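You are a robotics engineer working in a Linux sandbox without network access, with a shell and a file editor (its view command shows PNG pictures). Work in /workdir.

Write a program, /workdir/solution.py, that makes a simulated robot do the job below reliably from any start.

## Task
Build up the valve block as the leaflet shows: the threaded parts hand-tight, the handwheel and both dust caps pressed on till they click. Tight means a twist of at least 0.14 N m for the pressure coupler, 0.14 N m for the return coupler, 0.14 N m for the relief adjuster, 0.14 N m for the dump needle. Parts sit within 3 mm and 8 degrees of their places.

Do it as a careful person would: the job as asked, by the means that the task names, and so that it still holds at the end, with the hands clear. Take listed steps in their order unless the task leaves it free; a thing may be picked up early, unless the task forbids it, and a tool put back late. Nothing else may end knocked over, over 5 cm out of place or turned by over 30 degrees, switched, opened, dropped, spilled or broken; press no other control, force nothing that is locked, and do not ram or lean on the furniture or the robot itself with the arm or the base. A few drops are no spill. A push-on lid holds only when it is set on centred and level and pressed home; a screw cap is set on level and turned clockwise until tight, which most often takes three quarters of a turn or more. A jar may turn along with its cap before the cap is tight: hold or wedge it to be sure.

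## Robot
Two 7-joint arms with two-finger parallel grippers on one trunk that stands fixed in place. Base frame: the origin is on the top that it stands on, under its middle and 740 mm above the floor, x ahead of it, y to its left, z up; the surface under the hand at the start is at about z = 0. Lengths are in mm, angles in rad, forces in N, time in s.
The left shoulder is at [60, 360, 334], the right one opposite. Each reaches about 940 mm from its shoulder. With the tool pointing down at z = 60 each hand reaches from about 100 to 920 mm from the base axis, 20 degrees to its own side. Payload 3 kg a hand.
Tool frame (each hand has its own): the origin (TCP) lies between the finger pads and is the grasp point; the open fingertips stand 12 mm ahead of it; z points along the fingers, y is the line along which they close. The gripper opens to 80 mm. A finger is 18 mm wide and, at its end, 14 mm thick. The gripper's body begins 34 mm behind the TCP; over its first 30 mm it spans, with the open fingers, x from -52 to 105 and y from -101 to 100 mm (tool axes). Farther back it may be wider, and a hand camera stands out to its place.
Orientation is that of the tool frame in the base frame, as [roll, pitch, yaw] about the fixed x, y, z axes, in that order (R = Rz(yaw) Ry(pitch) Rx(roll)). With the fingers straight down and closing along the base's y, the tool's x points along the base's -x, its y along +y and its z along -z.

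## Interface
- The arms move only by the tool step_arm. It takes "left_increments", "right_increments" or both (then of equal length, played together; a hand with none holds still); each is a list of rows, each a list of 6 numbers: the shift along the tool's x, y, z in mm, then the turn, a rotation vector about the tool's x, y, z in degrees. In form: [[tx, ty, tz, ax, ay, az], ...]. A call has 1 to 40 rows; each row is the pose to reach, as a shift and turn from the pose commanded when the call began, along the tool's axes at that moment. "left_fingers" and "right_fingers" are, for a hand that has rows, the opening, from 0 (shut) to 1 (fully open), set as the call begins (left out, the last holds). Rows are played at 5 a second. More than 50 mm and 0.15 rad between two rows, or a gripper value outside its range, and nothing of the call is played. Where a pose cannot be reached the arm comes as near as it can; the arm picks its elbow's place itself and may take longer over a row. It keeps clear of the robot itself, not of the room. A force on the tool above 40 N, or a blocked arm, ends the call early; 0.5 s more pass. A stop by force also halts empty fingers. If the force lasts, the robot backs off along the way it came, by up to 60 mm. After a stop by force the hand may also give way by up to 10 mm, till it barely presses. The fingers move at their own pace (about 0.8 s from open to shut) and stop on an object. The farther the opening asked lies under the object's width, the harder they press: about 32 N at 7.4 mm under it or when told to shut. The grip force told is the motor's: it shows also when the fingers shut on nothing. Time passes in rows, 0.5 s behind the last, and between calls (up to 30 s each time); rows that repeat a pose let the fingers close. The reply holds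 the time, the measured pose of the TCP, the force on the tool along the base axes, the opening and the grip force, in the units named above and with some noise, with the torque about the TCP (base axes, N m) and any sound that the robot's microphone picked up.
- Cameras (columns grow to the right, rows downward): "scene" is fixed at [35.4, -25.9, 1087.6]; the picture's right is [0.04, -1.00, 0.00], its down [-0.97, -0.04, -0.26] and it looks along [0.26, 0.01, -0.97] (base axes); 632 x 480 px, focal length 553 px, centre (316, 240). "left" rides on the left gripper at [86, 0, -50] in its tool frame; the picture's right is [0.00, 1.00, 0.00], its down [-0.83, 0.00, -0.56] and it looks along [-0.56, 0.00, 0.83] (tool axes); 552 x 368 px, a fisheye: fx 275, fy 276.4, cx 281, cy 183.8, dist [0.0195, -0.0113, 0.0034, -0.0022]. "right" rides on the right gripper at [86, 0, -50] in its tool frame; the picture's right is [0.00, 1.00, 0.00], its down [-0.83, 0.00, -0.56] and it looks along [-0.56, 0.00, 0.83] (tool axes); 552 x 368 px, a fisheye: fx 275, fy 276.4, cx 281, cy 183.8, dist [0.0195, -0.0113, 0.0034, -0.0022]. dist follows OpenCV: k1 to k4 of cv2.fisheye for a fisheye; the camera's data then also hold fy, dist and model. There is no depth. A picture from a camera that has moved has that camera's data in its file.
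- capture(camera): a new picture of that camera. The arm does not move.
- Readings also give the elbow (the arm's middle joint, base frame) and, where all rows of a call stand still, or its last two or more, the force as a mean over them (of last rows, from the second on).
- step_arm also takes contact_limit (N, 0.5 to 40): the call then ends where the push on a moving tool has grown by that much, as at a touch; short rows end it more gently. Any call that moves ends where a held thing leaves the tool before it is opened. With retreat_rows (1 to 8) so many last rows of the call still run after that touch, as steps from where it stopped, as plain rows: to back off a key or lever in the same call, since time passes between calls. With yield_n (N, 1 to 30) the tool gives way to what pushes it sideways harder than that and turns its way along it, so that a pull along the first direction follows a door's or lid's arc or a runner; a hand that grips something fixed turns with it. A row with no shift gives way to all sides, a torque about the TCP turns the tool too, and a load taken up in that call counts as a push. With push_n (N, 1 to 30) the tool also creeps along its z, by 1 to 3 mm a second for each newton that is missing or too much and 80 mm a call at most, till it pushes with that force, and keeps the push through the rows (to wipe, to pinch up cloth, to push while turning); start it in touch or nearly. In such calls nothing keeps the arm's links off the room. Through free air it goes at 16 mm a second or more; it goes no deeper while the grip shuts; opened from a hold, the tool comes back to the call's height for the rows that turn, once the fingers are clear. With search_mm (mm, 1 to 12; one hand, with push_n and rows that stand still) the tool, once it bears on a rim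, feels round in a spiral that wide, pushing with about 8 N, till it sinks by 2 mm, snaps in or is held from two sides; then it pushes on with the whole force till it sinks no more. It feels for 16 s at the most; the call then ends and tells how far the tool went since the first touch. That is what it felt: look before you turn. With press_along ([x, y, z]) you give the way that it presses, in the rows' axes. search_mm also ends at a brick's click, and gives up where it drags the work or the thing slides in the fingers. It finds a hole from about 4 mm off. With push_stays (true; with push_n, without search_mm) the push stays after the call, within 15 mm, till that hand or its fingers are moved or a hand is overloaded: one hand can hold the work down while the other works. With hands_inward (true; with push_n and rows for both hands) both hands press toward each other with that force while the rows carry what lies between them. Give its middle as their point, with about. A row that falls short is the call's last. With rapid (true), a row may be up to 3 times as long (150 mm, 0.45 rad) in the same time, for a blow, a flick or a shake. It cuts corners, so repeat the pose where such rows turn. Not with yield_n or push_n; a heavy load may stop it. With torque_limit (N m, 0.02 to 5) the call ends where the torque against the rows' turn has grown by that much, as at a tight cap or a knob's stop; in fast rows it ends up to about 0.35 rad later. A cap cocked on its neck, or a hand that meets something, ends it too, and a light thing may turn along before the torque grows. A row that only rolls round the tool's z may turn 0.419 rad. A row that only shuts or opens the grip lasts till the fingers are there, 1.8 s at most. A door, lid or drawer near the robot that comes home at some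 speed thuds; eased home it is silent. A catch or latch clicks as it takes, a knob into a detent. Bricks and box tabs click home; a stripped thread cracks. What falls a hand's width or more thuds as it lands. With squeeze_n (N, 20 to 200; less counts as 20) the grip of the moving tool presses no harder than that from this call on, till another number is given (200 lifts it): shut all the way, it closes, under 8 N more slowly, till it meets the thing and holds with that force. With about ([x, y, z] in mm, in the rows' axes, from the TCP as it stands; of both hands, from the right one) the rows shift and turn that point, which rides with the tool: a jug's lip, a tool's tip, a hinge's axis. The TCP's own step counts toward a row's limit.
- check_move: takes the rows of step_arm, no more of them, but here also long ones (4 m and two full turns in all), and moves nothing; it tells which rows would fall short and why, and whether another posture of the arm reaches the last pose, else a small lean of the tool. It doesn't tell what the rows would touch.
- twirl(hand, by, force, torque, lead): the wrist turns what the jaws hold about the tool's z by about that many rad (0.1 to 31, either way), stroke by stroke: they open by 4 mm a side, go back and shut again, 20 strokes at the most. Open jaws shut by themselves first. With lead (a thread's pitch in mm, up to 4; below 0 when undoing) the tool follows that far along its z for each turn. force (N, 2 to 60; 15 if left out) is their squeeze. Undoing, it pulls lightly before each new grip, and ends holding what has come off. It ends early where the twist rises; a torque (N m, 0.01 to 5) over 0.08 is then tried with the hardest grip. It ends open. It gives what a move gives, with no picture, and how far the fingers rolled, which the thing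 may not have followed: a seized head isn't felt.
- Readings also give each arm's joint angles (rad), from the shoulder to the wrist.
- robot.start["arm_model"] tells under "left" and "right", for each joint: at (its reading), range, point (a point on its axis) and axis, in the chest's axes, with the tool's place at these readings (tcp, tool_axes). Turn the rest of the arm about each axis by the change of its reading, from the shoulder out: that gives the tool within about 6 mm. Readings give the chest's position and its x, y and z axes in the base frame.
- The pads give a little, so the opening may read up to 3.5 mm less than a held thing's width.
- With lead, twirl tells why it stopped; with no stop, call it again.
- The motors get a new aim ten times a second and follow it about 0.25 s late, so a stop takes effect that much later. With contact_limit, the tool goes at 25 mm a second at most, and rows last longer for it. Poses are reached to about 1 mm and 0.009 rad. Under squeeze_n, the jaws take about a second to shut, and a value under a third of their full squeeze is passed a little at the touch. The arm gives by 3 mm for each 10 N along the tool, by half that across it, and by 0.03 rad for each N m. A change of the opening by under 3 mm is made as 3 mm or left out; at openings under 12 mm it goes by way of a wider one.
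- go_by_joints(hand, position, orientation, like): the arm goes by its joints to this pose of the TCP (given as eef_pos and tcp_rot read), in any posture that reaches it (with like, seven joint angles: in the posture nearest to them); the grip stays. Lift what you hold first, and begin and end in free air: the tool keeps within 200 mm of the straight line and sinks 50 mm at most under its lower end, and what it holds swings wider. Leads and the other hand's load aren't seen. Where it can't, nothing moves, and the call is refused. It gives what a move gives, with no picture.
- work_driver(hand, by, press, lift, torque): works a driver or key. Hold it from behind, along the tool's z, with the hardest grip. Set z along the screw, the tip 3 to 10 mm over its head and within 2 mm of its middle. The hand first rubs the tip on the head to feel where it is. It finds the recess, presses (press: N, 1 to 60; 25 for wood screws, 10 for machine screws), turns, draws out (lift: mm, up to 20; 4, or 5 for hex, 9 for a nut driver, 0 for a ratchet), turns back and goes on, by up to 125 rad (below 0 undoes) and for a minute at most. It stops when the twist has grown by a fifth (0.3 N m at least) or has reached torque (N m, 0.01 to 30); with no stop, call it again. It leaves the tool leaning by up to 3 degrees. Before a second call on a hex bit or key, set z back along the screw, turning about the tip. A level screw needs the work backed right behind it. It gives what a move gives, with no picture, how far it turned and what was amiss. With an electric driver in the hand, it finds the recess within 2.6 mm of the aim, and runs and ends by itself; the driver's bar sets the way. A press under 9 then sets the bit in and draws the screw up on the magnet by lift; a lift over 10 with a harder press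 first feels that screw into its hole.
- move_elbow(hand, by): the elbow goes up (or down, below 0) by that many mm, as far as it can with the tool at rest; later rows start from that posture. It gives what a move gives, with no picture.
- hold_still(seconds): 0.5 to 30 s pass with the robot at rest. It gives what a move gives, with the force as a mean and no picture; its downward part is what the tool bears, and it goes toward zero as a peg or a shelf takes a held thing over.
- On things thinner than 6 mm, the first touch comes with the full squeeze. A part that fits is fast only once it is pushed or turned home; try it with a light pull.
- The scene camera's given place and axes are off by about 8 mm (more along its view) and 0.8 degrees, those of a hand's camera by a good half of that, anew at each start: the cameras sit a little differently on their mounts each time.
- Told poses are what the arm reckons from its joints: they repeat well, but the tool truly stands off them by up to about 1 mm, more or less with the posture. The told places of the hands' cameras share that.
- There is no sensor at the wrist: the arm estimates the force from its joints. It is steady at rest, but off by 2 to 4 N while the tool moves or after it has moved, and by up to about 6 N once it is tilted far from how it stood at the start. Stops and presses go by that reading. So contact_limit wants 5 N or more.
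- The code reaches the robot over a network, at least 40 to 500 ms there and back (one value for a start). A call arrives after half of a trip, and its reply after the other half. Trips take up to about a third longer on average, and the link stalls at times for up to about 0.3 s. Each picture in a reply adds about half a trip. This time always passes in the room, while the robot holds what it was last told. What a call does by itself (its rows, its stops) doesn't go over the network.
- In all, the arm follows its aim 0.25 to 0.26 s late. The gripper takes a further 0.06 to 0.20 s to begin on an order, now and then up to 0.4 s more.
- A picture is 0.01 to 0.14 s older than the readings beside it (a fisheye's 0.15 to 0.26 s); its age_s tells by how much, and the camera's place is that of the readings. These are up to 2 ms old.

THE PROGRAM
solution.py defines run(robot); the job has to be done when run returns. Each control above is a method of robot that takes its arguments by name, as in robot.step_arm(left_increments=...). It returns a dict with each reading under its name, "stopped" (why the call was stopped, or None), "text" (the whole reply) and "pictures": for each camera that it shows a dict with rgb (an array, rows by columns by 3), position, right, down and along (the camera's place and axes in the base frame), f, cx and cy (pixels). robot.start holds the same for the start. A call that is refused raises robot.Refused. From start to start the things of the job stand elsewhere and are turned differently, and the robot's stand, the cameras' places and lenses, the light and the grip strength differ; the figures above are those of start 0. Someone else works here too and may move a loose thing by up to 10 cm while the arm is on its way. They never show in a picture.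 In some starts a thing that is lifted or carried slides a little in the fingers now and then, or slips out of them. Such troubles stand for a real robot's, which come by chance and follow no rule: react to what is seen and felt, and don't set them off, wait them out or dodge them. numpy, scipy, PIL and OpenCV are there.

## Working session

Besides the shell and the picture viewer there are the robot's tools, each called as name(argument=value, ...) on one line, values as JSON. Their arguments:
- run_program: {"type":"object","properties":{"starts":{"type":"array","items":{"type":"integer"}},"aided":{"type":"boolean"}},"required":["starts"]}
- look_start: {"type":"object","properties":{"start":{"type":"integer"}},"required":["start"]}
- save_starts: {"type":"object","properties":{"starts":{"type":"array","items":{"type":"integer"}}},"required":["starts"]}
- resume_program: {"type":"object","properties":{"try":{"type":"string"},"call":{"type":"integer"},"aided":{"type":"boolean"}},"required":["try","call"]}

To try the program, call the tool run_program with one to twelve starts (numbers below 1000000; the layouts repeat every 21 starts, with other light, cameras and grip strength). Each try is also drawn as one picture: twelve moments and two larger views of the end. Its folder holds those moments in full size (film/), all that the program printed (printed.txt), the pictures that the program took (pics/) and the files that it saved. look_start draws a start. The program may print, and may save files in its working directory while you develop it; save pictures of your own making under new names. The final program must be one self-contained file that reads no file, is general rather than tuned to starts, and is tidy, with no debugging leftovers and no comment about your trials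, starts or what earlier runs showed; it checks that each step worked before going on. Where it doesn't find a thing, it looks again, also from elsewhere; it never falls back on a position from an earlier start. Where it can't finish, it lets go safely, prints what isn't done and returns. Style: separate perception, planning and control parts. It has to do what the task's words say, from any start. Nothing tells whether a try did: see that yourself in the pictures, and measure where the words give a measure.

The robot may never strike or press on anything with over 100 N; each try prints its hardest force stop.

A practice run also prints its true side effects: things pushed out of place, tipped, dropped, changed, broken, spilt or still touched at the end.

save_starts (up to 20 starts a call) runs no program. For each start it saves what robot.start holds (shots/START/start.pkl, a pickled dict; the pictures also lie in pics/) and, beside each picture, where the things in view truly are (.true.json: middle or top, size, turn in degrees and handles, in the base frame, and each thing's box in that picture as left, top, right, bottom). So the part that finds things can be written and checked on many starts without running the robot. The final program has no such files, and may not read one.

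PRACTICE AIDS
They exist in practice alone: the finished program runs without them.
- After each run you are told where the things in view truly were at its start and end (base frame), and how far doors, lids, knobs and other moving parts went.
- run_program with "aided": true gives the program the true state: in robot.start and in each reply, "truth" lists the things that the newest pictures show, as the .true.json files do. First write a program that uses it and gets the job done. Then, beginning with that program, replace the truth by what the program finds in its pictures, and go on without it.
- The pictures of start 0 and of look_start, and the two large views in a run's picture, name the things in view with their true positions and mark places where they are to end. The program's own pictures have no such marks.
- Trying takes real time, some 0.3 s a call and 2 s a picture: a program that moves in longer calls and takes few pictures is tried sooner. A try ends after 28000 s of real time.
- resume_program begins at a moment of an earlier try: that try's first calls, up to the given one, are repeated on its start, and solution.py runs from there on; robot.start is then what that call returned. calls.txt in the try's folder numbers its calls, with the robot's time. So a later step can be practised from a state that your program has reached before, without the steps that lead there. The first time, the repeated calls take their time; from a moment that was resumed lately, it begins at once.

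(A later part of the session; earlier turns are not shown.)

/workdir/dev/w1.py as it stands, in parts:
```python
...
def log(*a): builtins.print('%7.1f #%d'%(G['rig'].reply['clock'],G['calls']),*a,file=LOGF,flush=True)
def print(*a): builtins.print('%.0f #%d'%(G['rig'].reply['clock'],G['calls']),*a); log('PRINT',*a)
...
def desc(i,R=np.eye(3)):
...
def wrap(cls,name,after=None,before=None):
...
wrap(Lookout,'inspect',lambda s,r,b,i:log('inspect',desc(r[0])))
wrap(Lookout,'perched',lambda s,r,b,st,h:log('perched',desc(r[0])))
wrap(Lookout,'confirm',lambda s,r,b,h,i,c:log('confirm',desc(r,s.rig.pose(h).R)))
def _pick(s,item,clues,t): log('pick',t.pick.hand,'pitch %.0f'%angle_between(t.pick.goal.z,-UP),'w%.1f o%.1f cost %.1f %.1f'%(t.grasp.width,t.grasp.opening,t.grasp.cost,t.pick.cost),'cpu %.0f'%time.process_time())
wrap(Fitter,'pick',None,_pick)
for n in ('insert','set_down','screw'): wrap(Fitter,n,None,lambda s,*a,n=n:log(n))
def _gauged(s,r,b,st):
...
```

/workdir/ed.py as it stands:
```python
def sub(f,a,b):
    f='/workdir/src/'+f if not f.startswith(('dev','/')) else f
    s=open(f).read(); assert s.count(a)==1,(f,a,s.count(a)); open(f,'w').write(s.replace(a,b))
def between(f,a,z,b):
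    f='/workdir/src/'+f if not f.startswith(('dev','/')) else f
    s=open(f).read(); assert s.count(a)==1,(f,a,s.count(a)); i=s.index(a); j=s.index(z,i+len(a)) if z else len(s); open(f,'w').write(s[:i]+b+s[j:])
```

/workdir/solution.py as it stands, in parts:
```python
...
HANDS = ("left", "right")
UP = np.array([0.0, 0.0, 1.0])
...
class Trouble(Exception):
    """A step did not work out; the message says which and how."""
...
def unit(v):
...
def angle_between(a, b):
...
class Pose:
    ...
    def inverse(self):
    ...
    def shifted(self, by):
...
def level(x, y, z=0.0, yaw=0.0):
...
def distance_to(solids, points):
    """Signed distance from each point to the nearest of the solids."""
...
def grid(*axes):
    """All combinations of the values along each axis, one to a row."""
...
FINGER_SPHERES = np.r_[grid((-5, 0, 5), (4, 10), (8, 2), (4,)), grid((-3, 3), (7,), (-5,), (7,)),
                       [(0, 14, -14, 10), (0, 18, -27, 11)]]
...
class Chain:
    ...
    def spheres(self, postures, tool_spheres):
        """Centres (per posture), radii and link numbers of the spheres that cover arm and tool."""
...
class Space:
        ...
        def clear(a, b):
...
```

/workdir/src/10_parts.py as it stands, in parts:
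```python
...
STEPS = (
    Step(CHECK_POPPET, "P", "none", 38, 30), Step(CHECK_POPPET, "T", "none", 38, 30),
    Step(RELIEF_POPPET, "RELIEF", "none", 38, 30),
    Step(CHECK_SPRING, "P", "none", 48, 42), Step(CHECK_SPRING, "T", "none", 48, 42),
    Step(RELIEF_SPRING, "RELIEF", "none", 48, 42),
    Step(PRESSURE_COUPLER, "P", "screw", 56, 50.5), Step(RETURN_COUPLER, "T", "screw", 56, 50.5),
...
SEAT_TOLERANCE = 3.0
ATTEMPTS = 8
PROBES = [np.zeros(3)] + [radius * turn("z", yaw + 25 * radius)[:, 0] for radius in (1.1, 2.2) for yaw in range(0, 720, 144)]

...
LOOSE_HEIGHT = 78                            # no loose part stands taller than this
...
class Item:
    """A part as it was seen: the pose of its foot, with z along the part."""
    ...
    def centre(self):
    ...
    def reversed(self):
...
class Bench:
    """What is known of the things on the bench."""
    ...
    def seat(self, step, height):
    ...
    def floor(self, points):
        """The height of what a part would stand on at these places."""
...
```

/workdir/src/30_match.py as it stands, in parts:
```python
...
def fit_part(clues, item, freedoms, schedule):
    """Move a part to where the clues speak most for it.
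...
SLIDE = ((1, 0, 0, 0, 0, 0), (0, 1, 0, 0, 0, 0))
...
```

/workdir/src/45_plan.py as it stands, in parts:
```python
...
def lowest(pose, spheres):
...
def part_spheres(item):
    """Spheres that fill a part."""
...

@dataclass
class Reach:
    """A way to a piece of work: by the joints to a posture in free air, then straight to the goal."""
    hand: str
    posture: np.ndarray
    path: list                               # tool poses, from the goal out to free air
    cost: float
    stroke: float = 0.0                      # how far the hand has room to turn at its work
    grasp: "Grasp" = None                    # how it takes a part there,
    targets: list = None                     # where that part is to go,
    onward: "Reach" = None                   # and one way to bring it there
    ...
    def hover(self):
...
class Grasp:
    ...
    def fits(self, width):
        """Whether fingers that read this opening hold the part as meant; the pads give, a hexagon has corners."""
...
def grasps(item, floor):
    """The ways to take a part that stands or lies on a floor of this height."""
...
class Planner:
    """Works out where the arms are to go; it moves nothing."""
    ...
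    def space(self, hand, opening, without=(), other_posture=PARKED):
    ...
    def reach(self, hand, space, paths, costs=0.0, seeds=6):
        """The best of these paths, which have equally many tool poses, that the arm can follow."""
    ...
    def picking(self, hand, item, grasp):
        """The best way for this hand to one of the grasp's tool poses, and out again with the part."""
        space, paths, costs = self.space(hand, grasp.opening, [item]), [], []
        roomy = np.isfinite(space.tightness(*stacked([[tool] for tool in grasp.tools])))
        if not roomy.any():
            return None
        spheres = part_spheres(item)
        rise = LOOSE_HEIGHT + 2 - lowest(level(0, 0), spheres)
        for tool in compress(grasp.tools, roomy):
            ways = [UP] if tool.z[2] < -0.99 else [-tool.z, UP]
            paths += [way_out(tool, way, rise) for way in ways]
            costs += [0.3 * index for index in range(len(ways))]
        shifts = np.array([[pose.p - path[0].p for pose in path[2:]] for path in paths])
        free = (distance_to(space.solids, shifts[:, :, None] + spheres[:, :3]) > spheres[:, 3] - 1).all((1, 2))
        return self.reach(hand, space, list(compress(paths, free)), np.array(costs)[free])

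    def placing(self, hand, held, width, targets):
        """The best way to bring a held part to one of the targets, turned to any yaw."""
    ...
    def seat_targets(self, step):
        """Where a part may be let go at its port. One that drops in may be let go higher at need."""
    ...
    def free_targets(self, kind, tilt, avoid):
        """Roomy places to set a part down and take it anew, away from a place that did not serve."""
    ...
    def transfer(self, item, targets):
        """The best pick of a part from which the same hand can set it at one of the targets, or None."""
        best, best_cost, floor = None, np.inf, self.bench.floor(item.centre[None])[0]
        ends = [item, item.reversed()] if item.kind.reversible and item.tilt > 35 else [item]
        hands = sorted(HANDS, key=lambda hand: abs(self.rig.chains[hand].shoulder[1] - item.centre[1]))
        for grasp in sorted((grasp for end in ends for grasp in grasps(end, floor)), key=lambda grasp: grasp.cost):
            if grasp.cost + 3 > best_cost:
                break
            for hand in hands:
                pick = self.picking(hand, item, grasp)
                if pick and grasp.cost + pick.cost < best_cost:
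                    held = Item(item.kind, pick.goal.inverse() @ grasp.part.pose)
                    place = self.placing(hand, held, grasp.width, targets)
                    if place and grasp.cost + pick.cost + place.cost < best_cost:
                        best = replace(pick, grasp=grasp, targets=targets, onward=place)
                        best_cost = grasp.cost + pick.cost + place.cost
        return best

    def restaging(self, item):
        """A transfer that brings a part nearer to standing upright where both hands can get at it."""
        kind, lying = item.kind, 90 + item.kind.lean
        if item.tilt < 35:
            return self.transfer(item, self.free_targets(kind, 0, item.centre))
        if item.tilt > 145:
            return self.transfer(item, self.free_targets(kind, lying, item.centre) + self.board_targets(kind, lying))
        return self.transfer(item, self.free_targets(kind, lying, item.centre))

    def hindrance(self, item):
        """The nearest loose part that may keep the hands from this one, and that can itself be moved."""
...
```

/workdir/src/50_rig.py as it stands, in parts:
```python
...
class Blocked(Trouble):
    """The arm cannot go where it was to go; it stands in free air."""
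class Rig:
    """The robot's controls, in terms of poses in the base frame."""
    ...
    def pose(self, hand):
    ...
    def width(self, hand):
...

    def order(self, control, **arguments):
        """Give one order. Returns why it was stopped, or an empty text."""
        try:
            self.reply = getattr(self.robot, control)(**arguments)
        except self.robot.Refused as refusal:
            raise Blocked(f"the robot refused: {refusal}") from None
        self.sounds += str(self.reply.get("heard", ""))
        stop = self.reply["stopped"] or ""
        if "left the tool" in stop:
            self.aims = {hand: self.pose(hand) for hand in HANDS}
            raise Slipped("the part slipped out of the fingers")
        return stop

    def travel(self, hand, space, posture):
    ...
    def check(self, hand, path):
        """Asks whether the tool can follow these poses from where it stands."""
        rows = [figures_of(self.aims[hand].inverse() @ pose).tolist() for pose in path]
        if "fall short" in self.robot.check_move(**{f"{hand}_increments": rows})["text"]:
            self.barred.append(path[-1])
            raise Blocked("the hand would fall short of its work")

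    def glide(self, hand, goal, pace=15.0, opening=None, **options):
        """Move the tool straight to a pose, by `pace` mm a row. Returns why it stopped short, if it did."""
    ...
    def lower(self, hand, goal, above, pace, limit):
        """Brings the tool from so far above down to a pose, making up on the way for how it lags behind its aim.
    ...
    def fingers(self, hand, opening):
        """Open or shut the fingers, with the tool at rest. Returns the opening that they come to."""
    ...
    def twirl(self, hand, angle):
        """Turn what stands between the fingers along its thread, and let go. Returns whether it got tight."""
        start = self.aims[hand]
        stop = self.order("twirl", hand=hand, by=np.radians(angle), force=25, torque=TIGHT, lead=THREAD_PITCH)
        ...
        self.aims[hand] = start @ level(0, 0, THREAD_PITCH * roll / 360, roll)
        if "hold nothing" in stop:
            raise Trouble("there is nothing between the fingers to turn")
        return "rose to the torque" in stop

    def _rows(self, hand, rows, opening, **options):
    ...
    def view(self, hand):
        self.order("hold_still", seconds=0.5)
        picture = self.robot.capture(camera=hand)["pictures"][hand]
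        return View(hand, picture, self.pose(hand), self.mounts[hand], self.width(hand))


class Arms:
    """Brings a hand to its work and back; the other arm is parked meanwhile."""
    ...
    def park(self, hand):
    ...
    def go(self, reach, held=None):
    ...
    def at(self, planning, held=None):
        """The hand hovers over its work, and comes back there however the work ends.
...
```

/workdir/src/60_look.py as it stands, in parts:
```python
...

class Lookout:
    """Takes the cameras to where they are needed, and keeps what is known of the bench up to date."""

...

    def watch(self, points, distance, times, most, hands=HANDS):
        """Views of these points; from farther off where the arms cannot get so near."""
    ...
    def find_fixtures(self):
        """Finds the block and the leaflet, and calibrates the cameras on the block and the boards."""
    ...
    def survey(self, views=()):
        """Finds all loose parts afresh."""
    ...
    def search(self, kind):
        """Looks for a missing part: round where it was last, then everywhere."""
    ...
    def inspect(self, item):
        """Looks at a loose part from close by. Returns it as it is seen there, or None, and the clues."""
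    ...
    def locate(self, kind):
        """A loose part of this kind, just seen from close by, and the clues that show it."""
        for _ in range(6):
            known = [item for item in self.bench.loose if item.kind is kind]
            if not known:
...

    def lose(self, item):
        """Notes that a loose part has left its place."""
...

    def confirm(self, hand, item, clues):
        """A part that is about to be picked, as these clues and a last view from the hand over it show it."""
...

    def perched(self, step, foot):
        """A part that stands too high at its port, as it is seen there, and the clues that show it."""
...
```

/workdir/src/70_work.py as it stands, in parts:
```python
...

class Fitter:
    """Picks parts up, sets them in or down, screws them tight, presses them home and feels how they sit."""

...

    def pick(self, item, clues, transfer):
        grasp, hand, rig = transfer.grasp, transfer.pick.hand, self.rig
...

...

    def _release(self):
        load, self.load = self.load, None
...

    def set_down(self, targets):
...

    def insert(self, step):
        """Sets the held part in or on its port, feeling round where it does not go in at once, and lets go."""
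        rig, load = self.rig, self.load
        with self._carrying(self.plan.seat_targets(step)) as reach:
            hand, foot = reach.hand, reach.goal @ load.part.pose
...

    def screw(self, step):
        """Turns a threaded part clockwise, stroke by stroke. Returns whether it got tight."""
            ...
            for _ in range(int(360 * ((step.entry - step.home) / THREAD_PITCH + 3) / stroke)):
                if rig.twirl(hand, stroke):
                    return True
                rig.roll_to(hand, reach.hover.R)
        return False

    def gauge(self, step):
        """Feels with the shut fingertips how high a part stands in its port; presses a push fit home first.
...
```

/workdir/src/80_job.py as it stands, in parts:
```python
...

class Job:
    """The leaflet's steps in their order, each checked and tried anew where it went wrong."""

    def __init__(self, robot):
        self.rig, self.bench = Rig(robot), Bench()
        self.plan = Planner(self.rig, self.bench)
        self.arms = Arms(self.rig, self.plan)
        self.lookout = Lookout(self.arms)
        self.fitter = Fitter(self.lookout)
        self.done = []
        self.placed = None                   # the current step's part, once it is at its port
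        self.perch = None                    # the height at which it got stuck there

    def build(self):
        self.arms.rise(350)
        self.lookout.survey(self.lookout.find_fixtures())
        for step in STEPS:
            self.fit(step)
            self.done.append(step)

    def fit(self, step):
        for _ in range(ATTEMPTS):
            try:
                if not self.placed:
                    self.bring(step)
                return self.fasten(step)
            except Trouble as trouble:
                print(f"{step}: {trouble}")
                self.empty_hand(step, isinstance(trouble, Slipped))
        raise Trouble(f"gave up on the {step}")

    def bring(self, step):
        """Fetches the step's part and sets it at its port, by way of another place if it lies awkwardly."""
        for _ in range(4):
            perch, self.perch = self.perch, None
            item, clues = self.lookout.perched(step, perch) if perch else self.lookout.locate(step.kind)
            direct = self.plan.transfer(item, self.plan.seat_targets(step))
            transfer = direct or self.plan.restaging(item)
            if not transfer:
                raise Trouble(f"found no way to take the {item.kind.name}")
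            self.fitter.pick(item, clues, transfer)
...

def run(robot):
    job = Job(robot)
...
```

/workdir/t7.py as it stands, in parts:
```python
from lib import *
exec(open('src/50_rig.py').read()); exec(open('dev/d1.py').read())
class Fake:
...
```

```bash
cd /workdir && python - <<'EOF'
from ed import *
P='45_plan.py'; W='70_work.py'; J='80_job.py'; R='50_rig.py'; L='60_look.py'
between(P,'''        spheres = part_spheres(item)
''','''        for tool in compress''','''        spheres = part_spheres(item)
        rise = max(LOOSE_HEIGHT + 2 - lowest(level(0, 0), spheres), 40)
        apart = [solid for solid in space.solids if (distance_to([solid], spheres[:, :3]) > spheres[:, 3] - 1).all()]
''')
sub(P,"free = (distance_to(space.solids, shifts","free = (distance_to(apart, shifts")
between(P,'''        best, best_cost, floor = None''','''    def restaging''','''        best, floor = None, self.bench.floor(item.centre[None])[0]
        ends = [item, item.reversed()] if item.kind.reversible and item.tilt > 35 else [item]
        hands = sorted(HANDS, key=lambda hand: abs(self.rig.chains[hand].shoulder[1] - item.centre[1]))
        for grasp in sorted((grasp for end in ends for grasp in grasps(end, floor)), key=lambda grasp: grasp.cost):
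            for hand in hands:
                budget = (best.cost if best else np.inf) - grasp.cost
                pick = self.picking(hand, item, grasp) if budget > 3 else None
                if pick and pick.cost < budget - 1:
                    place = self.placing(hand, Item(item.kind, pick.goal.inverse() @ grasp.part.pose), grasp.width, targets)
                    if place and pick.cost + place.cost < budget:
                        best = replace(pick, cost=grasp.cost + pick.cost + place.cost, grasp=grasp, targets=targets, onward=place)
        return best

    def fetching(self, item, seats):
        """A transfer to a part's seat, or to a handier place first where that is much the easier."""
        direct = self.transfer(item, seats)
        detour = None if direct and direct.cost < 11 else self.restaging(item)
        return direct if direct and not (detour and detour.cost + 5 < direct.cost) else detour

''')
between(W,'''@dataclass
class Load:''','''class Fitter''','''@dataclass
class Load:
    """A part between a hand's fingers, with its pose in the tool frame, and the transfer that it is part of."""
    hand: str
    part: Item
    width: float
    transfer: Reach


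''')
between(W,'''    def pick(self''','''    def _release''','''    def pick(self, item, clues, planning):
        """Takes a part up in the way that planning() gives. Returns the targets that it is then meant for."""
        rig = self.rig
        with self.arms.at(planning) as reach:
            hand, grasp, way = reach.hand, reach.grasp, reach.hover.p - reach.goal.p
            above = way * min(1, (item.top + 4 - lowest(reach.goal, FINGER_SPHERES)) / way[2])
            rig.glide(hand, reach.goal.shifted(above + 12 * unit(way)), opening=grasp.opening)
            goal = self.lookout.confirm(hand, item, clues).pose @ item.pose.inverse() @ reach.goal
            if rig.lower(hand, goal, above, 5, 8) > 1.5 or np.linalg.norm(rig.pose(hand).p - goal.p) > 3:
                rig.barred.append(reach.goal)
                raise Trouble(f"the hand did not get all the way down to the {item.kind.name}")
            if not grasp.fits(rig.fingers(hand, 0)):
                rig.fingers(hand, grasp.opening)
                raise Trouble(f"the fingers did not close on the {item.kind.name} as they should")
            self.lookout.lose(item)
            self.load = Load(hand, Item(item.kind, reach.goal.inverse() @ grasp.part.pose), rig.width(hand), reach)
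        return reach.targets

    def _carrying(self, targets):
        load = self.load
        known = load.transfer.onward if targets is load.transfer.targets else None
        return self.arms.at(lambda: self.plan.placing(load.hand, load.part, load.width, targets) or known, load.part)

''')
sub(W,'''    def insert(self, step):''','''    def insert(self, step, seats):''')
sub(W,"self._carrying(self.plan.seat_targets(step))","self._carrying(seats)")
sub(W,'''                if rig.twirl(hand, stroke):
                    return True
''','''                stop = rig.twirl(hand, stroke)
                if "rose to the torque" in stop or "hold nothing" in stop:
                    return "rose to the torque" in stop
''')
sub(R,'''        if "hold nothing" in stop:
            raise Trouble("there is nothing between the fingers to turn")
        return "rose to the torque" in stop
''','''        return stop
''')
sub(R,"and let go. Returns whether it got tight.","and let go. Returns why it stopped, if it did.")
between(R,'''    def order(self''','''        stop = self.reply["stopped"]''','''    def ask(self, control, **arguments):
        """Call one of the robot's controls, and note what it heard."""
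        try:
            reply = getattr(self.robot, control)(**arguments)
        except self.robot.Refused as refusal:
            raise Blocked(f"the robot refused: {refusal}") from None
        self.sounds += str(reply.get("heard", ""))
        return reply

    def order(self, control, **arguments):
        """Give one order. Returns why it was stopped, or an empty text."""
        self.reply = self.ask(control, **arguments)
''')
sub(R,'self.robot.check_move(**{','self.ask("check_move", **{')
sub(R,'self.robot.capture(camera=hand)','self.ask("capture", camera=hand)')
between(J,'class Job:','def run(','''class Job:
    """The leaflet's steps in their order, each checked and tried anew where it went wrong."""

    def __init__(self, robot):
        self.rig, self.bench = Rig(robot), Bench()
        self.plan = Planner(self.rig, self.bench)
        self.arms = Arms(self.rig, self.plan)
        self.lookout = Lookout(self.arms)
        self.fitter = Fitter(self.lookout)
        self.done = []
        self.placed = None                   # the current step's part, once it is at its port

    def build(self):
        self.arms.rise(350)
        self.lookout.survey(self.lookout.find_fixtures())
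        for step in STEPS:
            self.fit(step)
            self.done.append(step)

    def fit(self, step):
        self.rig.barred.clear()
        for _ in range(ATTEMPTS):
            try:
                if not self.placed:
                    self.bring(step)
                return self.fasten(step)
            except Lost:
                raise
            except Trouble as trouble:
                print(f"{step}: {trouble}")
                self.empty_hand(step, isinstance(trouble, Slipped))
        raise Trouble(f"gave up on the {step}")

    def bring(self, step):
        """Fetches the step's part and sets it at its port, by way of another place if it lies awkwardly."""
        seats = self.plan.seat_targets(step)
        for _ in range(4):
            item, clues = self.lookout.locate(step.kind)
            try:
                targets = self.fitter.pick(item, clues, lambda: self.plan.fetching(item, seats))
            except Blocked:
                self.make_room(item)
                continue
            if targets is seats:
                self.rig.sounds = ""
                self.fitter.insert(step, seats)
                return self.note_placed(step)
            self.fitter.set_down(targets)
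        raise Trouble(f"cannot get a fitting grip on the {step.kind.name}")

    def make_room(self, item):
        neighbour = self.plan.hindrance(item)
        if not neighbour:
            raise Trouble(f"found no way to take the {item.kind.name}")
        neighbour, clues = self.lookout.inspect(neighbour)
        if neighbour:
            self.move_aside(neighbour, clues)

    def move_aside(self, item, clues):
        self.fitter.set_down(self.fitter.pick(item, clues, lambda: self.plan.restaging(item)))

    def note_placed(self, step):
        self.placed = Item(step.kind, self.bench.seat(step, step.home if step.fastening == "none" else step.entry))
        self.bench.fitted.append(self.placed)

    def note_gone(self):
        self.bench.fitted.remove(self.placed)
        self.lookout.trail.append(self.placed.centre)
        self.placed = None

    def fasten(self, step):
        """Screws or presses the placed part home, and checks how it sits."""
        tight = step.fastening != "screw" or self.fitter.screw(step)
        foot = self.fitter.gauge(step)
        if foot is None:
            self.note_gone()
            raise Trouble("it is not in its port")
        if foot > max(step.home + SEAT_TOLERANCE, step.entry * (step.fastening == "screw")):
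            self.take_back(step, foot)
            raise Trouble(f"it stood {foot - step.home:.0f} mm too high")
        if not tight or foot > step.home + SEAT_TOLERANCE:
            raise Trouble("it is not tight yet")
        if step.fastening == "press" and "snap" not in self.rig.sounds:
            raise Trouble("it has not clicked yet")
        self.placed.pose, self.placed = self.bench.seat(step, step.home), None

    def take_back(self, step, foot):
        """Takes a part that sits badly off its port, for a fresh start."""
        self.note_gone()
        item = Item(step.kind, self.bench.seat(step, foot))
        self.bench.loose.append(item)
        try:
            self.move_aside(item, self.lookout.examine(item))
        finally:
            if item in self.bench.loose:
                self.bench.loose.remove(item)
                self.note_placed(step)

    def empty_hand(self, step, slipped):
        """Sets down what is still held, or notes where it fell."""
        load = self.fitter.load
        if load and not slipped:
            held = Item(load.part.kind, self.rig.pose(load.hand) @ load.part.pose)
            with suppress(Trouble):
                self.fitter.set_down(self.plan.free_targets(held.kind, held.lies * (90 + held.kind.lean), held.centre))
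        if self.fitter.load:
            spot = self.rig.pose(load.hand).p
            self.lookout.trail.append(spot)
            self.fitter.load = None
            self.rig.fingers(load.hand, 80)
            if load.part.kind is step.kind and np.linalg.norm((spot - self.bench.seat(step, 0).p)[:2]) < 20:
                self.note_placed(step)

    def finish(self):
        for hand in HANDS:
            with suppress(Trouble):
                self.arms.park(hand)


''')
between(L,'''    def perched(self''','','''    def examine(self, item):
        """Finds out how a part stands that is known to be on its port. Returns the clues that show it."""
        points = item.centre + grid((-15, 15), (-15, 15), (item.kind.height / 2,))
        clues = self.clues(self.watch(points, 150, 2, 2), False)
        item.pose = fit_part(clues, item, SLIDE, ((2, 4), (0.8, 1), (0.4, 1))).pose
        return clues
''')
between(L,'''        for _ in range(6):
            known''','''    def lose''','''        searches = 0
        while True:
            known = [item for item in self.bench.loose if item.kind is kind]
            if known:
                best = max(known, key=lambda item: item.match)
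                item, clues = self.inspect(best)
                if item:
                    return item, clues
                self.trail.append(best.centre)
            if searches == SEARCHES:
                raise Lost(f"cannot find the {kind.name}")
            if all(item.kind is not kind for item in self.bench.loose):
                self.search(kind)
                searches += 1

''')
sub(L,'''class Lookout:''','''class Lost(Trouble):
    """A part is nowhere to be found."""


class Lookout:''')
sub('10_parts.py','ATTEMPTS = 8\n','ATTEMPTS, SEARCHES = 8, 4\n')
D='dev/w1.py'
sub(D,"wrap(Lookout,'perched',lambda s,r,b,st,h:log('perched',desc(r[0])))","wrap(Lookout,'examine',lambda s,r,b,i:log('examined',desc(i)))")
between(D,"def _pick(","for n in","""def _check(s,hand,path):
    try: _chk(s,hand,path)
    except Blocked: log('CHECK SHORT',hand,path[-1].p,path[-1].z,G['text'][-260:]); raise
_chk=Rig.check; Rig.check=_check
_ask=Rig.ask
def ask(s,c,**k):
    if s.reply['clock']>LIMIT: raise TimeoutError('dev limit')
    r=_ask(s,c,**k); G['text']=r['text']; G['calls']+=c=='check_move'; return r
Rig.ask=ask; LIMIT=3000
def _tr(s,t,b,item,*a): log('plan',t and (t.hand,'pitch %.0f>%.0f'%(angle_between(t.goal.z,-UP),angle_between(t.onward.goal.z,-UP)),'w%.1f o%.1f cost %.1f %.1f tot %.1f'%(t.grasp.width,t.grasp.opening,t.grasp.cost,t.onward.cost,t.cost),'to',t.onward.goal.p.round().tolist()),'cpu %.0f'%time.process_time())
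wrap(Planner,'transfer',_tr); wrap(Fitter,'pick')
""")
EOF
cat src/*.py dev/w1.py > solution.py; python -c "
import solution" ; rm -f log.txt; cat src/30_match.py
```

```text
# ======================================================================================
# Perception: the parts
# ======================================================================================

MATERIALS = {                                # typical tints, their spread, how often it looks like its background
    "steel": ((-0.05, -0.01, 0.2), (0.08, 0.05, 0.45), 0.25),
    "dull steel": ((-0.3, -0.04, -0.2), (0.3, 0.06, 0.4), 0.6),
    "coil": ((-0.06, 0.0, -0.05), (0.08, 0.05, 0.5), 0.3),
    "black": ((-0.04, 0.0, -0.5), (0.1, 0.05, 0.6), 0.05),
    "brass": ((0.13, -0.55, 0.05), (0.14, 0.17, 0.45), 0.05),
    "dull brass": ((-0.2, -0.53, -0.45), (0.3, 0.14, 0.35), 0.1),
    "red": ((1.0, -0.07, -0.2), (0.25, 0.07, 0.45), 0.05),
    "blue": ((-0.47, 0.52, 0.1), (0.2, 0.1, 0.35), 0.05),
    "yellow": ((0.16, -1.2, 0.3), (0.09, 0.28, 0.3), 0.05)}
LAYERS = tuple(MATERIALS) + ("upright edges", "slanting edges", "plain")
GREYS, METALS = 4, (LAYERS.index("steel"), LAYERS.index("brass"))     # a metal is dull where it mirrors the bench
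CLEAR_MATCH, FAINT_MATCH, LEAST_SUPPORT = 0.22, 0.13, 100
EDGE_WORTH = 2.5                             # a length of edge counts as much as a strip of surface this wide


def tints(rgb):
    """Log ratios of red and of blue to green, and the log brightness."""
    red, green, blue = np.moveaxis(np.log(rgb + 14), -1, 0)
    return np.stack([red - green, blue - green, (red + green + blue) / 3], -1)


def likelihood(deviation, spread):
    """The log density of deviations from a typical tint, with tails longer than a bell's."""
    spread = np.array(spread, np.float32)
    return -4 * np.log1p(np.square(deviation) @ spread ** -2 / 5) - np.log(spread).sum()


@lru_cache(maxsize=2000)
def sketch(kind, polar, distance):
    """What shows of a part, in its own frame, from a place at this angle to its axis, over its x.

    Returns points on its surface with their normals, materials and areas, and its edges with their lengths.
    """
    solids = [cylinder(level(0, 0), band[1] * (1.05 if index == kind.hexagon else 1), section[0], section[1])
              for index, (band, section) in enumerate(zip(kind.bands, kind.sections()))]
    side, middle = turn("y", polar), kind.height / 2 * UP
    eye, step = middle + distance * side[:, 2], np.sqrt(kind.radius * (kind.height + kind.radius) / 110)
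    span = step * np.arange(0.5 - 44 // step, 44 // step)
    rays = unit(middle + grid(span, span, (0,)) @ side.T - eye)
    depth, band = first_hit(solids, eye, rays)
    points, band = (eye + rays * np.minimum(depth, 1e4)[:, None])[band >= 0], band[band >= 0]
    radius = np.hypot(points[:, 0], points[:, 1])
    flat = radius < np.array([solid.rounding for solid in solids])[band] - 0.01
    normals = np.where(flat[:, None], UP * np.sign(eye[2] - points[:, 2:]), unit(points * (1, 1, 0)))
    materials = np.array([LAYERS.index((*entry, kind.finish)[2]) for entry in kind.bands])[band]
    edges = []
    for end, spot in zip((0, kind.height), kind.spots):
        if spot:
            materials[flat & (radius < spot[0]) & (np.abs(points[:, 2] - end) < 0.1)] = LAYERS.index(spot[1])
            edges.append(ring(spot[0], end, step=step))
    for solid in solids:
        low, high = solid.pose.p[2] + np.array([-1, 1]) * solid.half[2]
        edges += [ring(solid.rounding, z, step=step) for z in (low, high)]
        if eye[0] > solid.rounding * 1.5:
            x = solid.rounding ** 2 / eye[0]
            y = np.sqrt(solid.rounding ** 2 - x * x)
            edges += [line((x, side, low), (x, side, high), step) for side in (-y, y)]
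    edges = np.vstack(edges)
    edges = edges[in_sight([solid.grown(-0.15) for solid in solids], eye, edges[:, :3], 0)]
    lengths = step * np.linalg.norm(np.cross(edges[:, 3:], unit(eye - edges[:, :3])), axis=1)
    return np.c_[points, normals], materials, step ** 2, edges, lengths


class Clues:
    """What each pixel of a view says for or against each material, and where it shows edges.

    All that is known to be there is background; what stands before it and differs from it is a clue.
    Wary clues, for finding parts that might be anywhere, leave out where the background is not plain.
    """

    def __init__(self, view, bench, robot, wary=True):
        self.view, self.wary, self.solids, self.unclaimed = view, wary, bench.fixed() + robot, view.open.copy()
        tint = tints(view.rgb)
        faces, busy, printed = self._faces(bench, robot)
        busy, printed = busy & wary, printed & wary
        mat = tint[(faces == 0) & (view.open > 0)]
        tint[..., 2] -= np.median(mat[:, 2] if len(mat) > 500 else tint[..., 2])
        layers = [likelihood(tint - np.float32(typical), spread) for typical, spread, _ in MATERIALS.values()]
        vivid = np.max(layers[GREYS:], 0) > np.max(layers[:GREYS], 0) + 2
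        plain = likelihood(tint - self._background(tint, faces, vivid), (0.06, 0.03, 0.12))
        plain = np.maximum(plain, np.max(layers, 0) - 3)
        for index, (_, _, alike) in enumerate(MATERIALS.values()):
            odds = np.log(alike + (1 - alike) * np.exp(np.minimum(layers[index] - plain, 5))) / 3
            layers[index] = np.where(busy if index < GREYS else printed, np.minimum(odds, 0), odds)
        layers += [edges * ~busy for edges in self._edges(tint)] + [~busy]
        self.layers = np.vstack([np.uint8(128.5 + 127 * np.clip(layer * view.open, -1, 1)) for layer in layers])

    def _faces(self, bench, robot):
        """Numbers the known face that each pixel shows; marks where none is plain, and where there is print."""
        height, width = self.view.open.shape
        rays = self.view.rays(grid(np.arange(0.5, height, 2), np.arange(0.5, width, 2))[:, ::-1])
        eye, bodies = self.view.camera.p, bench.bodies()
        depth, which = first_hit(bodies + [s.grown(1.5) for s in self.solids[len(bodies):]], eye, rays)
        floor = -eye[2] / np.minimum(rays[:, 2], -1e-3)
        which[depth > floor] = -1
        points = eye + rays * np.minimum(depth, floor)[:, None]
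        beyond = distance_to([bench.mat()], points) > 0
        faces = np.where((which >= len(bodies)) | beyond, 99, 0)
        for index, body in enumerate(bodies):
            outward = np.abs(body.pose.inverse().apply(points[which == index])) - body.half
            faces[which == index] = 1 + 3 * index + outward.argmax(1)
        faces[distance_to(bench.holes(), points) < 0] = 99
        printed = beyond | (distance_to(bench.prints(), points) < 0)
        faces, printed = (cv2.resize(np.uint8(mask).reshape(height // 2, -1), (width, height), interpolation=0)
                          for mask in (faces, printed))
        highest, lowest = cv2.dilate(faces, np.ones((7, 7))), cv2.erode(faces, np.ones((7, 7)))
        return faces, (highest != lowest) | (highest == 99), printed > 0

    def _background(self, tint, faces, vivid):
        usual = np.zeros((100, 3), np.float32)
        for face in np.unique(faces):
            usual[face] = np.median(tint[faces == face], 0)
        rest = (tint - usual[faces])[::4, ::4]
        unknown = (vivid | (faces == 99) | (self.view.open == 0))[::4, ::4]
        rest[unknown] = RANDOM.choice((-1, 1), (unknown.sum(), 1)) * 0.3
        window = int(np.clip(2000 / self.view.camera.p[2], 5, 14)) * 2 + 1
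        rest = cv2.medianBlur(np.uint8(np.clip(128.5 + 128 * rest, 0, 255)), window)
        return usual[faces] + cv2.resize(np.float32(rest), faces.shape[::-1]) / 128 - 1

    @staticmethod
    def _edges(tint):
        """The edges' strength, from 0 to 1 as against those near by, times the cosine and sine of twice their angle."""
        tint = cv2.GaussianBlur(tint * np.float32((1, 1, 1.3)), (0, 0), 0.6)
        gx, gy = (cv2.Scharr(tint, -1, *order) for order in ((1, 0), (0, 1)))
        upright, slanting = (gx * gx - gy * gy).sum(-1), 2 * (gx * gy).sum(-1)
        strength = np.sqrt(np.hypot(upright, slanting)) + 1e-6
        rival = np.maximum(cv2.dilate(strength, np.ones((5, 5))), cv2.dilate(strength, np.ones((11, 11))) / 2)
        scale = strength * np.hypot(rival, 4 * np.median(strength))
        return upright / scale, slanting / scale

    def read(self, pixels, layers):
        """The clues, from -1 to 1, in these layers at these pixels."""
        height = len(self.unclaimed)
        rows = np.minimum(np.maximum(pixels[..., 1], 0), height - 1) + np.float32(layers * height)
        columns = np.ascontiguousarray(np.broadcast_to(pixels[..., 0], rows.shape))
        if not rows.size:
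            return rows
        return (cv2.remap(self.layers, columns, rows, cv2.INTER_LINEAR, borderValue=128).reshape(rows.shape) - np.float32(128)) / 127

    def shows(self, points, size=0.0):
        """Which of these points, that lie within so far of the first, could give a clue."""
        solids = in_line(self.solids, self.view.camera.p, points[0], size) if size else self.solids[:4]
        shown = sample(self.unclaimed, self.view.project(points)) > 0.5
        shown[shown] = in_sight(solids, self.view.camera.p, points[shown])
        return shown

    def claim(self, item):
        """Takes the pixels of a part out of the search for others."""
        for bottom, top, radius in item.kind.sections():
            rims = item.pose.apply(np.r_[ring(radius + 1.5, bottom - 1), ring(radius + 1.5, top + 1)][:, :3])
            if self.view.sees(rims, in_line(self.solids, self.view.camera.p, item.centre, item.kind.size)).any():
                cv2.fillConvexPoly(self.unclaimed, cv2.convexHull(np.int32(self.view.project(rims) + 0.5)), 0)
        self.layers.reshape(len(LAYERS), *self.unclaimed.shape)[:, self.unclaimed == 0] = 128

    def probes(self, item):
        """The points of a part that could give a clue, from its centre, with the layer to read and the weight of each."""
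        camera, centre = self.view.camera, item.centre
        eye = (camera.p - centre) @ item.pose.R
        distance = np.linalg.norm(eye)
        surface, layers, area, edges, lengths = sketch(item.kind, 3 * round(angle_between(eye, UP) / 3),
                                                       round(1.25 ** round(np.log(distance) / np.log(1.25))))
        pose = item.pose @ level(0, 0, 0, np.degrees(np.arctan2(eye[1], eye[0])))
        points, normals = pose.apply(surface[:, :3]), surface[:, 3:] @ pose.R.T
        rays = unit(points - camera.p)
        layers = layers + (np.isin(layers, METALS) & (rays[:, 2] < 2 * (rays * normals).sum(1) * normals[:, 2]))
        x, y = trace(self.view, camera.inverse() @ pose, edges)[1].T
        points = np.vstack([points] + [pose.apply(edges[:, :3])] * 2)
        layers = np.r_[layers, np.repeat([len(MATERIALS), len(MATERIALS) + 1], len(edges))]
        weights = np.r_[np.full(len(surface), area), EDGE_WORTH * np.r_[lengths * (x * x - y * y), lengths * 2 * x * y]]
        worth = np.r_[np.full(len(surface), area), EDGE_WORTH / 2 * np.r_[lengths, lengths]]
        shown, nearness = self.shows(np.r_[[centre], points], item.kind.size)[1:], min(1.0, 200 / distance)
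        worth *= np.maximum(self.read(self.view.project(points), LAYERS.index("plain")), np.where((GREYS <= layers) & (layers < len(MATERIALS)), 1, 0.2))
        return points[shown] - centre, layers[shown], weights[shown] * nearness, worth[shown].sum() * nearness


def in_line(solids, eye, point, size):
    """Those of the solids that may hide something within so far of a point from the eye."""
    centres = np.array([solid.pose.p for solid in solids]) - eye
    aside = np.linalg.norm(np.cross(centres, unit(point - eye)), axis=1)
    near = aside < size + np.linalg.norm([solid.half for solid in solids], axis=1)
    return [solid for solid, is_near in zip(solids, near) if is_near]


def fit_part(clues, item, freedoms, schedule):
    """Move a part to where the clues speak most for it.

    A freedom is a shift and a turn about its centre; the schedule holds the sizes of the steps along
    them, and how many are tried to each side.
    """
    for size, count in schedule:
        steps = size * grid(*[range(-count, count + 1)] * len(freedoms)) @ np.array(freedoms, float)
        turns = Rotation.from_rotvec(steps[:, 3:], degrees=True).as_matrix()
        support, most, centre = np.zeros(len(steps)), 100.0, item.centre
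        for clue in clues:
            points, layers, weights, worth = clue.probes(item)
            camera = clue.view.camera
            local = np.float32(camera.R.T @ turns) @ np.float32(points.T)
            local += np.float32((centre + steps[:, :3] - camera.p) @ camera.R)[..., None]
            support += clue.read(clue.view.lens(local.transpose(0, 2, 1)), layers) @ np.float32(weights)
            most += worth
        best = np.argmax(support - 1e-3 * np.abs(steps).sum(1))
        pose = Pose(centre + steps[best, :3], turns[best]) @ item.pose.shifted(-centre)
        item = Item(item.kind, pose, support[best], support[best] / most)
    return item


SLIDE = ((1, 0, 0, 0, 0, 0), (0, 1, 0, 0, 0, 0))
LIFT = ((0, 0, 1, 0, 0, 0),)
SPIN = ((0, 0, 0, 0, 0, 3),)


def agreement(clues, bench, points):
    """For each material, and each of these points, how far the views agree that it shows over that point."""
    floor, result = bench.floor(points), 0
    for height in (8, 18, 30):
        places = points * (1, 1, 0) + np.outer(floor + height, UP)
        total, count = np.zeros((len(MATERIALS), len(points))), np.ones(len(points))
        for clue in clues:
            near = np.flatnonzero(np.linalg.norm(places - clue.view.camera.p, axis=1) < 480)
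            near = near[clue.shows(places[near])]
            total[:, near] += np.sqrt(np.maximum(clue.read(clue.view.project(places[near]), np.arange(len(MATERIALS))[:, None]), 0))
            count[near] += 1
        result = np.maximum(result, total / count)
    return result


def identify(clues, bench, point, kinds):
    """The best fit of one of these kinds to what is seen near a point, however it stands or lies there, or None."""
    spots = point + grid((0, -12, 12), (0, -12, 12), (bench.floor(point[None])[0] + 20,))
    clues = sorted(clues, key=lambda clue: np.linalg.norm(clue.view.camera.p - point) / (clue.shows(spots, 20).mean() + 0.01))[:4]
    floors = np.unique(bench.floor(spots).round())

    def best_of(kind, ways):
        rough = [fit_part(clues[:3], Item(kind, kind.resting(point + floor * UP, *way)), SLIDE, ((4, 4),))
                 for way in ways for floor in floors]
        return max((fit_part(clues, item, SLIDE + SPIN * item.lies, ((2, 2), (0.8, 1), (0.4, 1)))
                    for item in sorted(rough, key=lambda item: -item.support)[:2]), key=lambda item: item.support)

    fits = [best_of(kind, [(0, 0)]) for kind in kinds]
    if max(fits, key=lambda item: item.support).match < 0.65:
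        fits += [best_of(kind, [(yaw, 90 + kind.lean) for yaw in range(0, 360 - 180 * kind.reversible, 30)]) for kind in kinds]
    return max(filter(bench.has_room_for, fits), key=lambda item: item.support, default=None)


def claim(clues, item):
    for clue in clues:
        clue.claim(item)


def refit(clues, item):
    """A part that rests on something, fitted anew near its known pose."""
    return fit_part(clues, item, SLIDE + SPIN * item.lies, ((1.5, 2), (0.6, 1), (0.3, 1)))


def review(clues, bench):
    """Claims the clues of all known parts, and forgets the loose ones that are plainly gone."""
    for item in bench.fitted:
        claim(clues, item)
    for item in sorted(bench.loose, key=lambda item: -item.kind.size):
        fit = refit(clues, item)
        if fit.match < 0 and -fit.support > item.kind.radius * item.kind.height / 8:
            bench.loose.remove(item)
        else:
            claim(clues, item)


def discover(clues, bench, low, high):
    """Adds to the loose parts those between these corners that account for clues which nothing has claimed."""
    xs, ys = np.arange(low[0], high[0], 4), np.arange(low[1], high[1], 4)
    points, around = grid(xs, ys, (0,)), grid(*[range(-16, 17, 4)] * 2, (0,))
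    heat = ndimage.gaussian_filter(agreement(clues, bench, points).max(0).reshape(len(xs), len(ys)), 0.8)
    peaks = np.flatnonzero((heat == ndimage.maximum_filter(heat, 7)) & (heat > 0.12))
    doubtful = []
    for point in points[peaks[np.argsort(-heat.flat[peaks])]]:
        if not bench.missing():
            break
        local = ndimage.gaussian_filter(agreement(clues, bench, point + around).reshape(-1, 9, 9), (0, 0.8, 0.8))
        strengths = dict(zip(MATERIALS, local.max((1, 2))))
        kinds = [kind for kind in bench.unfitted() if strengths[kind.finish] > 0.4 * local.max()]
        if kinds and local[:, 3:6, 3:6].max() > 0.12:
            item = identify(clues, bench, point, kinds)
            if item is None or item.support < LEAST_SUPPORT:
                continue
            if item.match > CLEAR_MATCH:
                bench.loose.append(item)
                claim(clues, item)
            elif item.match > FAINT_MATCH:
                doubtful.append(item)
    for item in sorted(doubtful, key=lambda item: -item.match):
        if item.kind in bench.missing() and refit(clues, item).match > FAINT_MATCH:
            bench.loose.append(item)
            claim(clues, item)
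```

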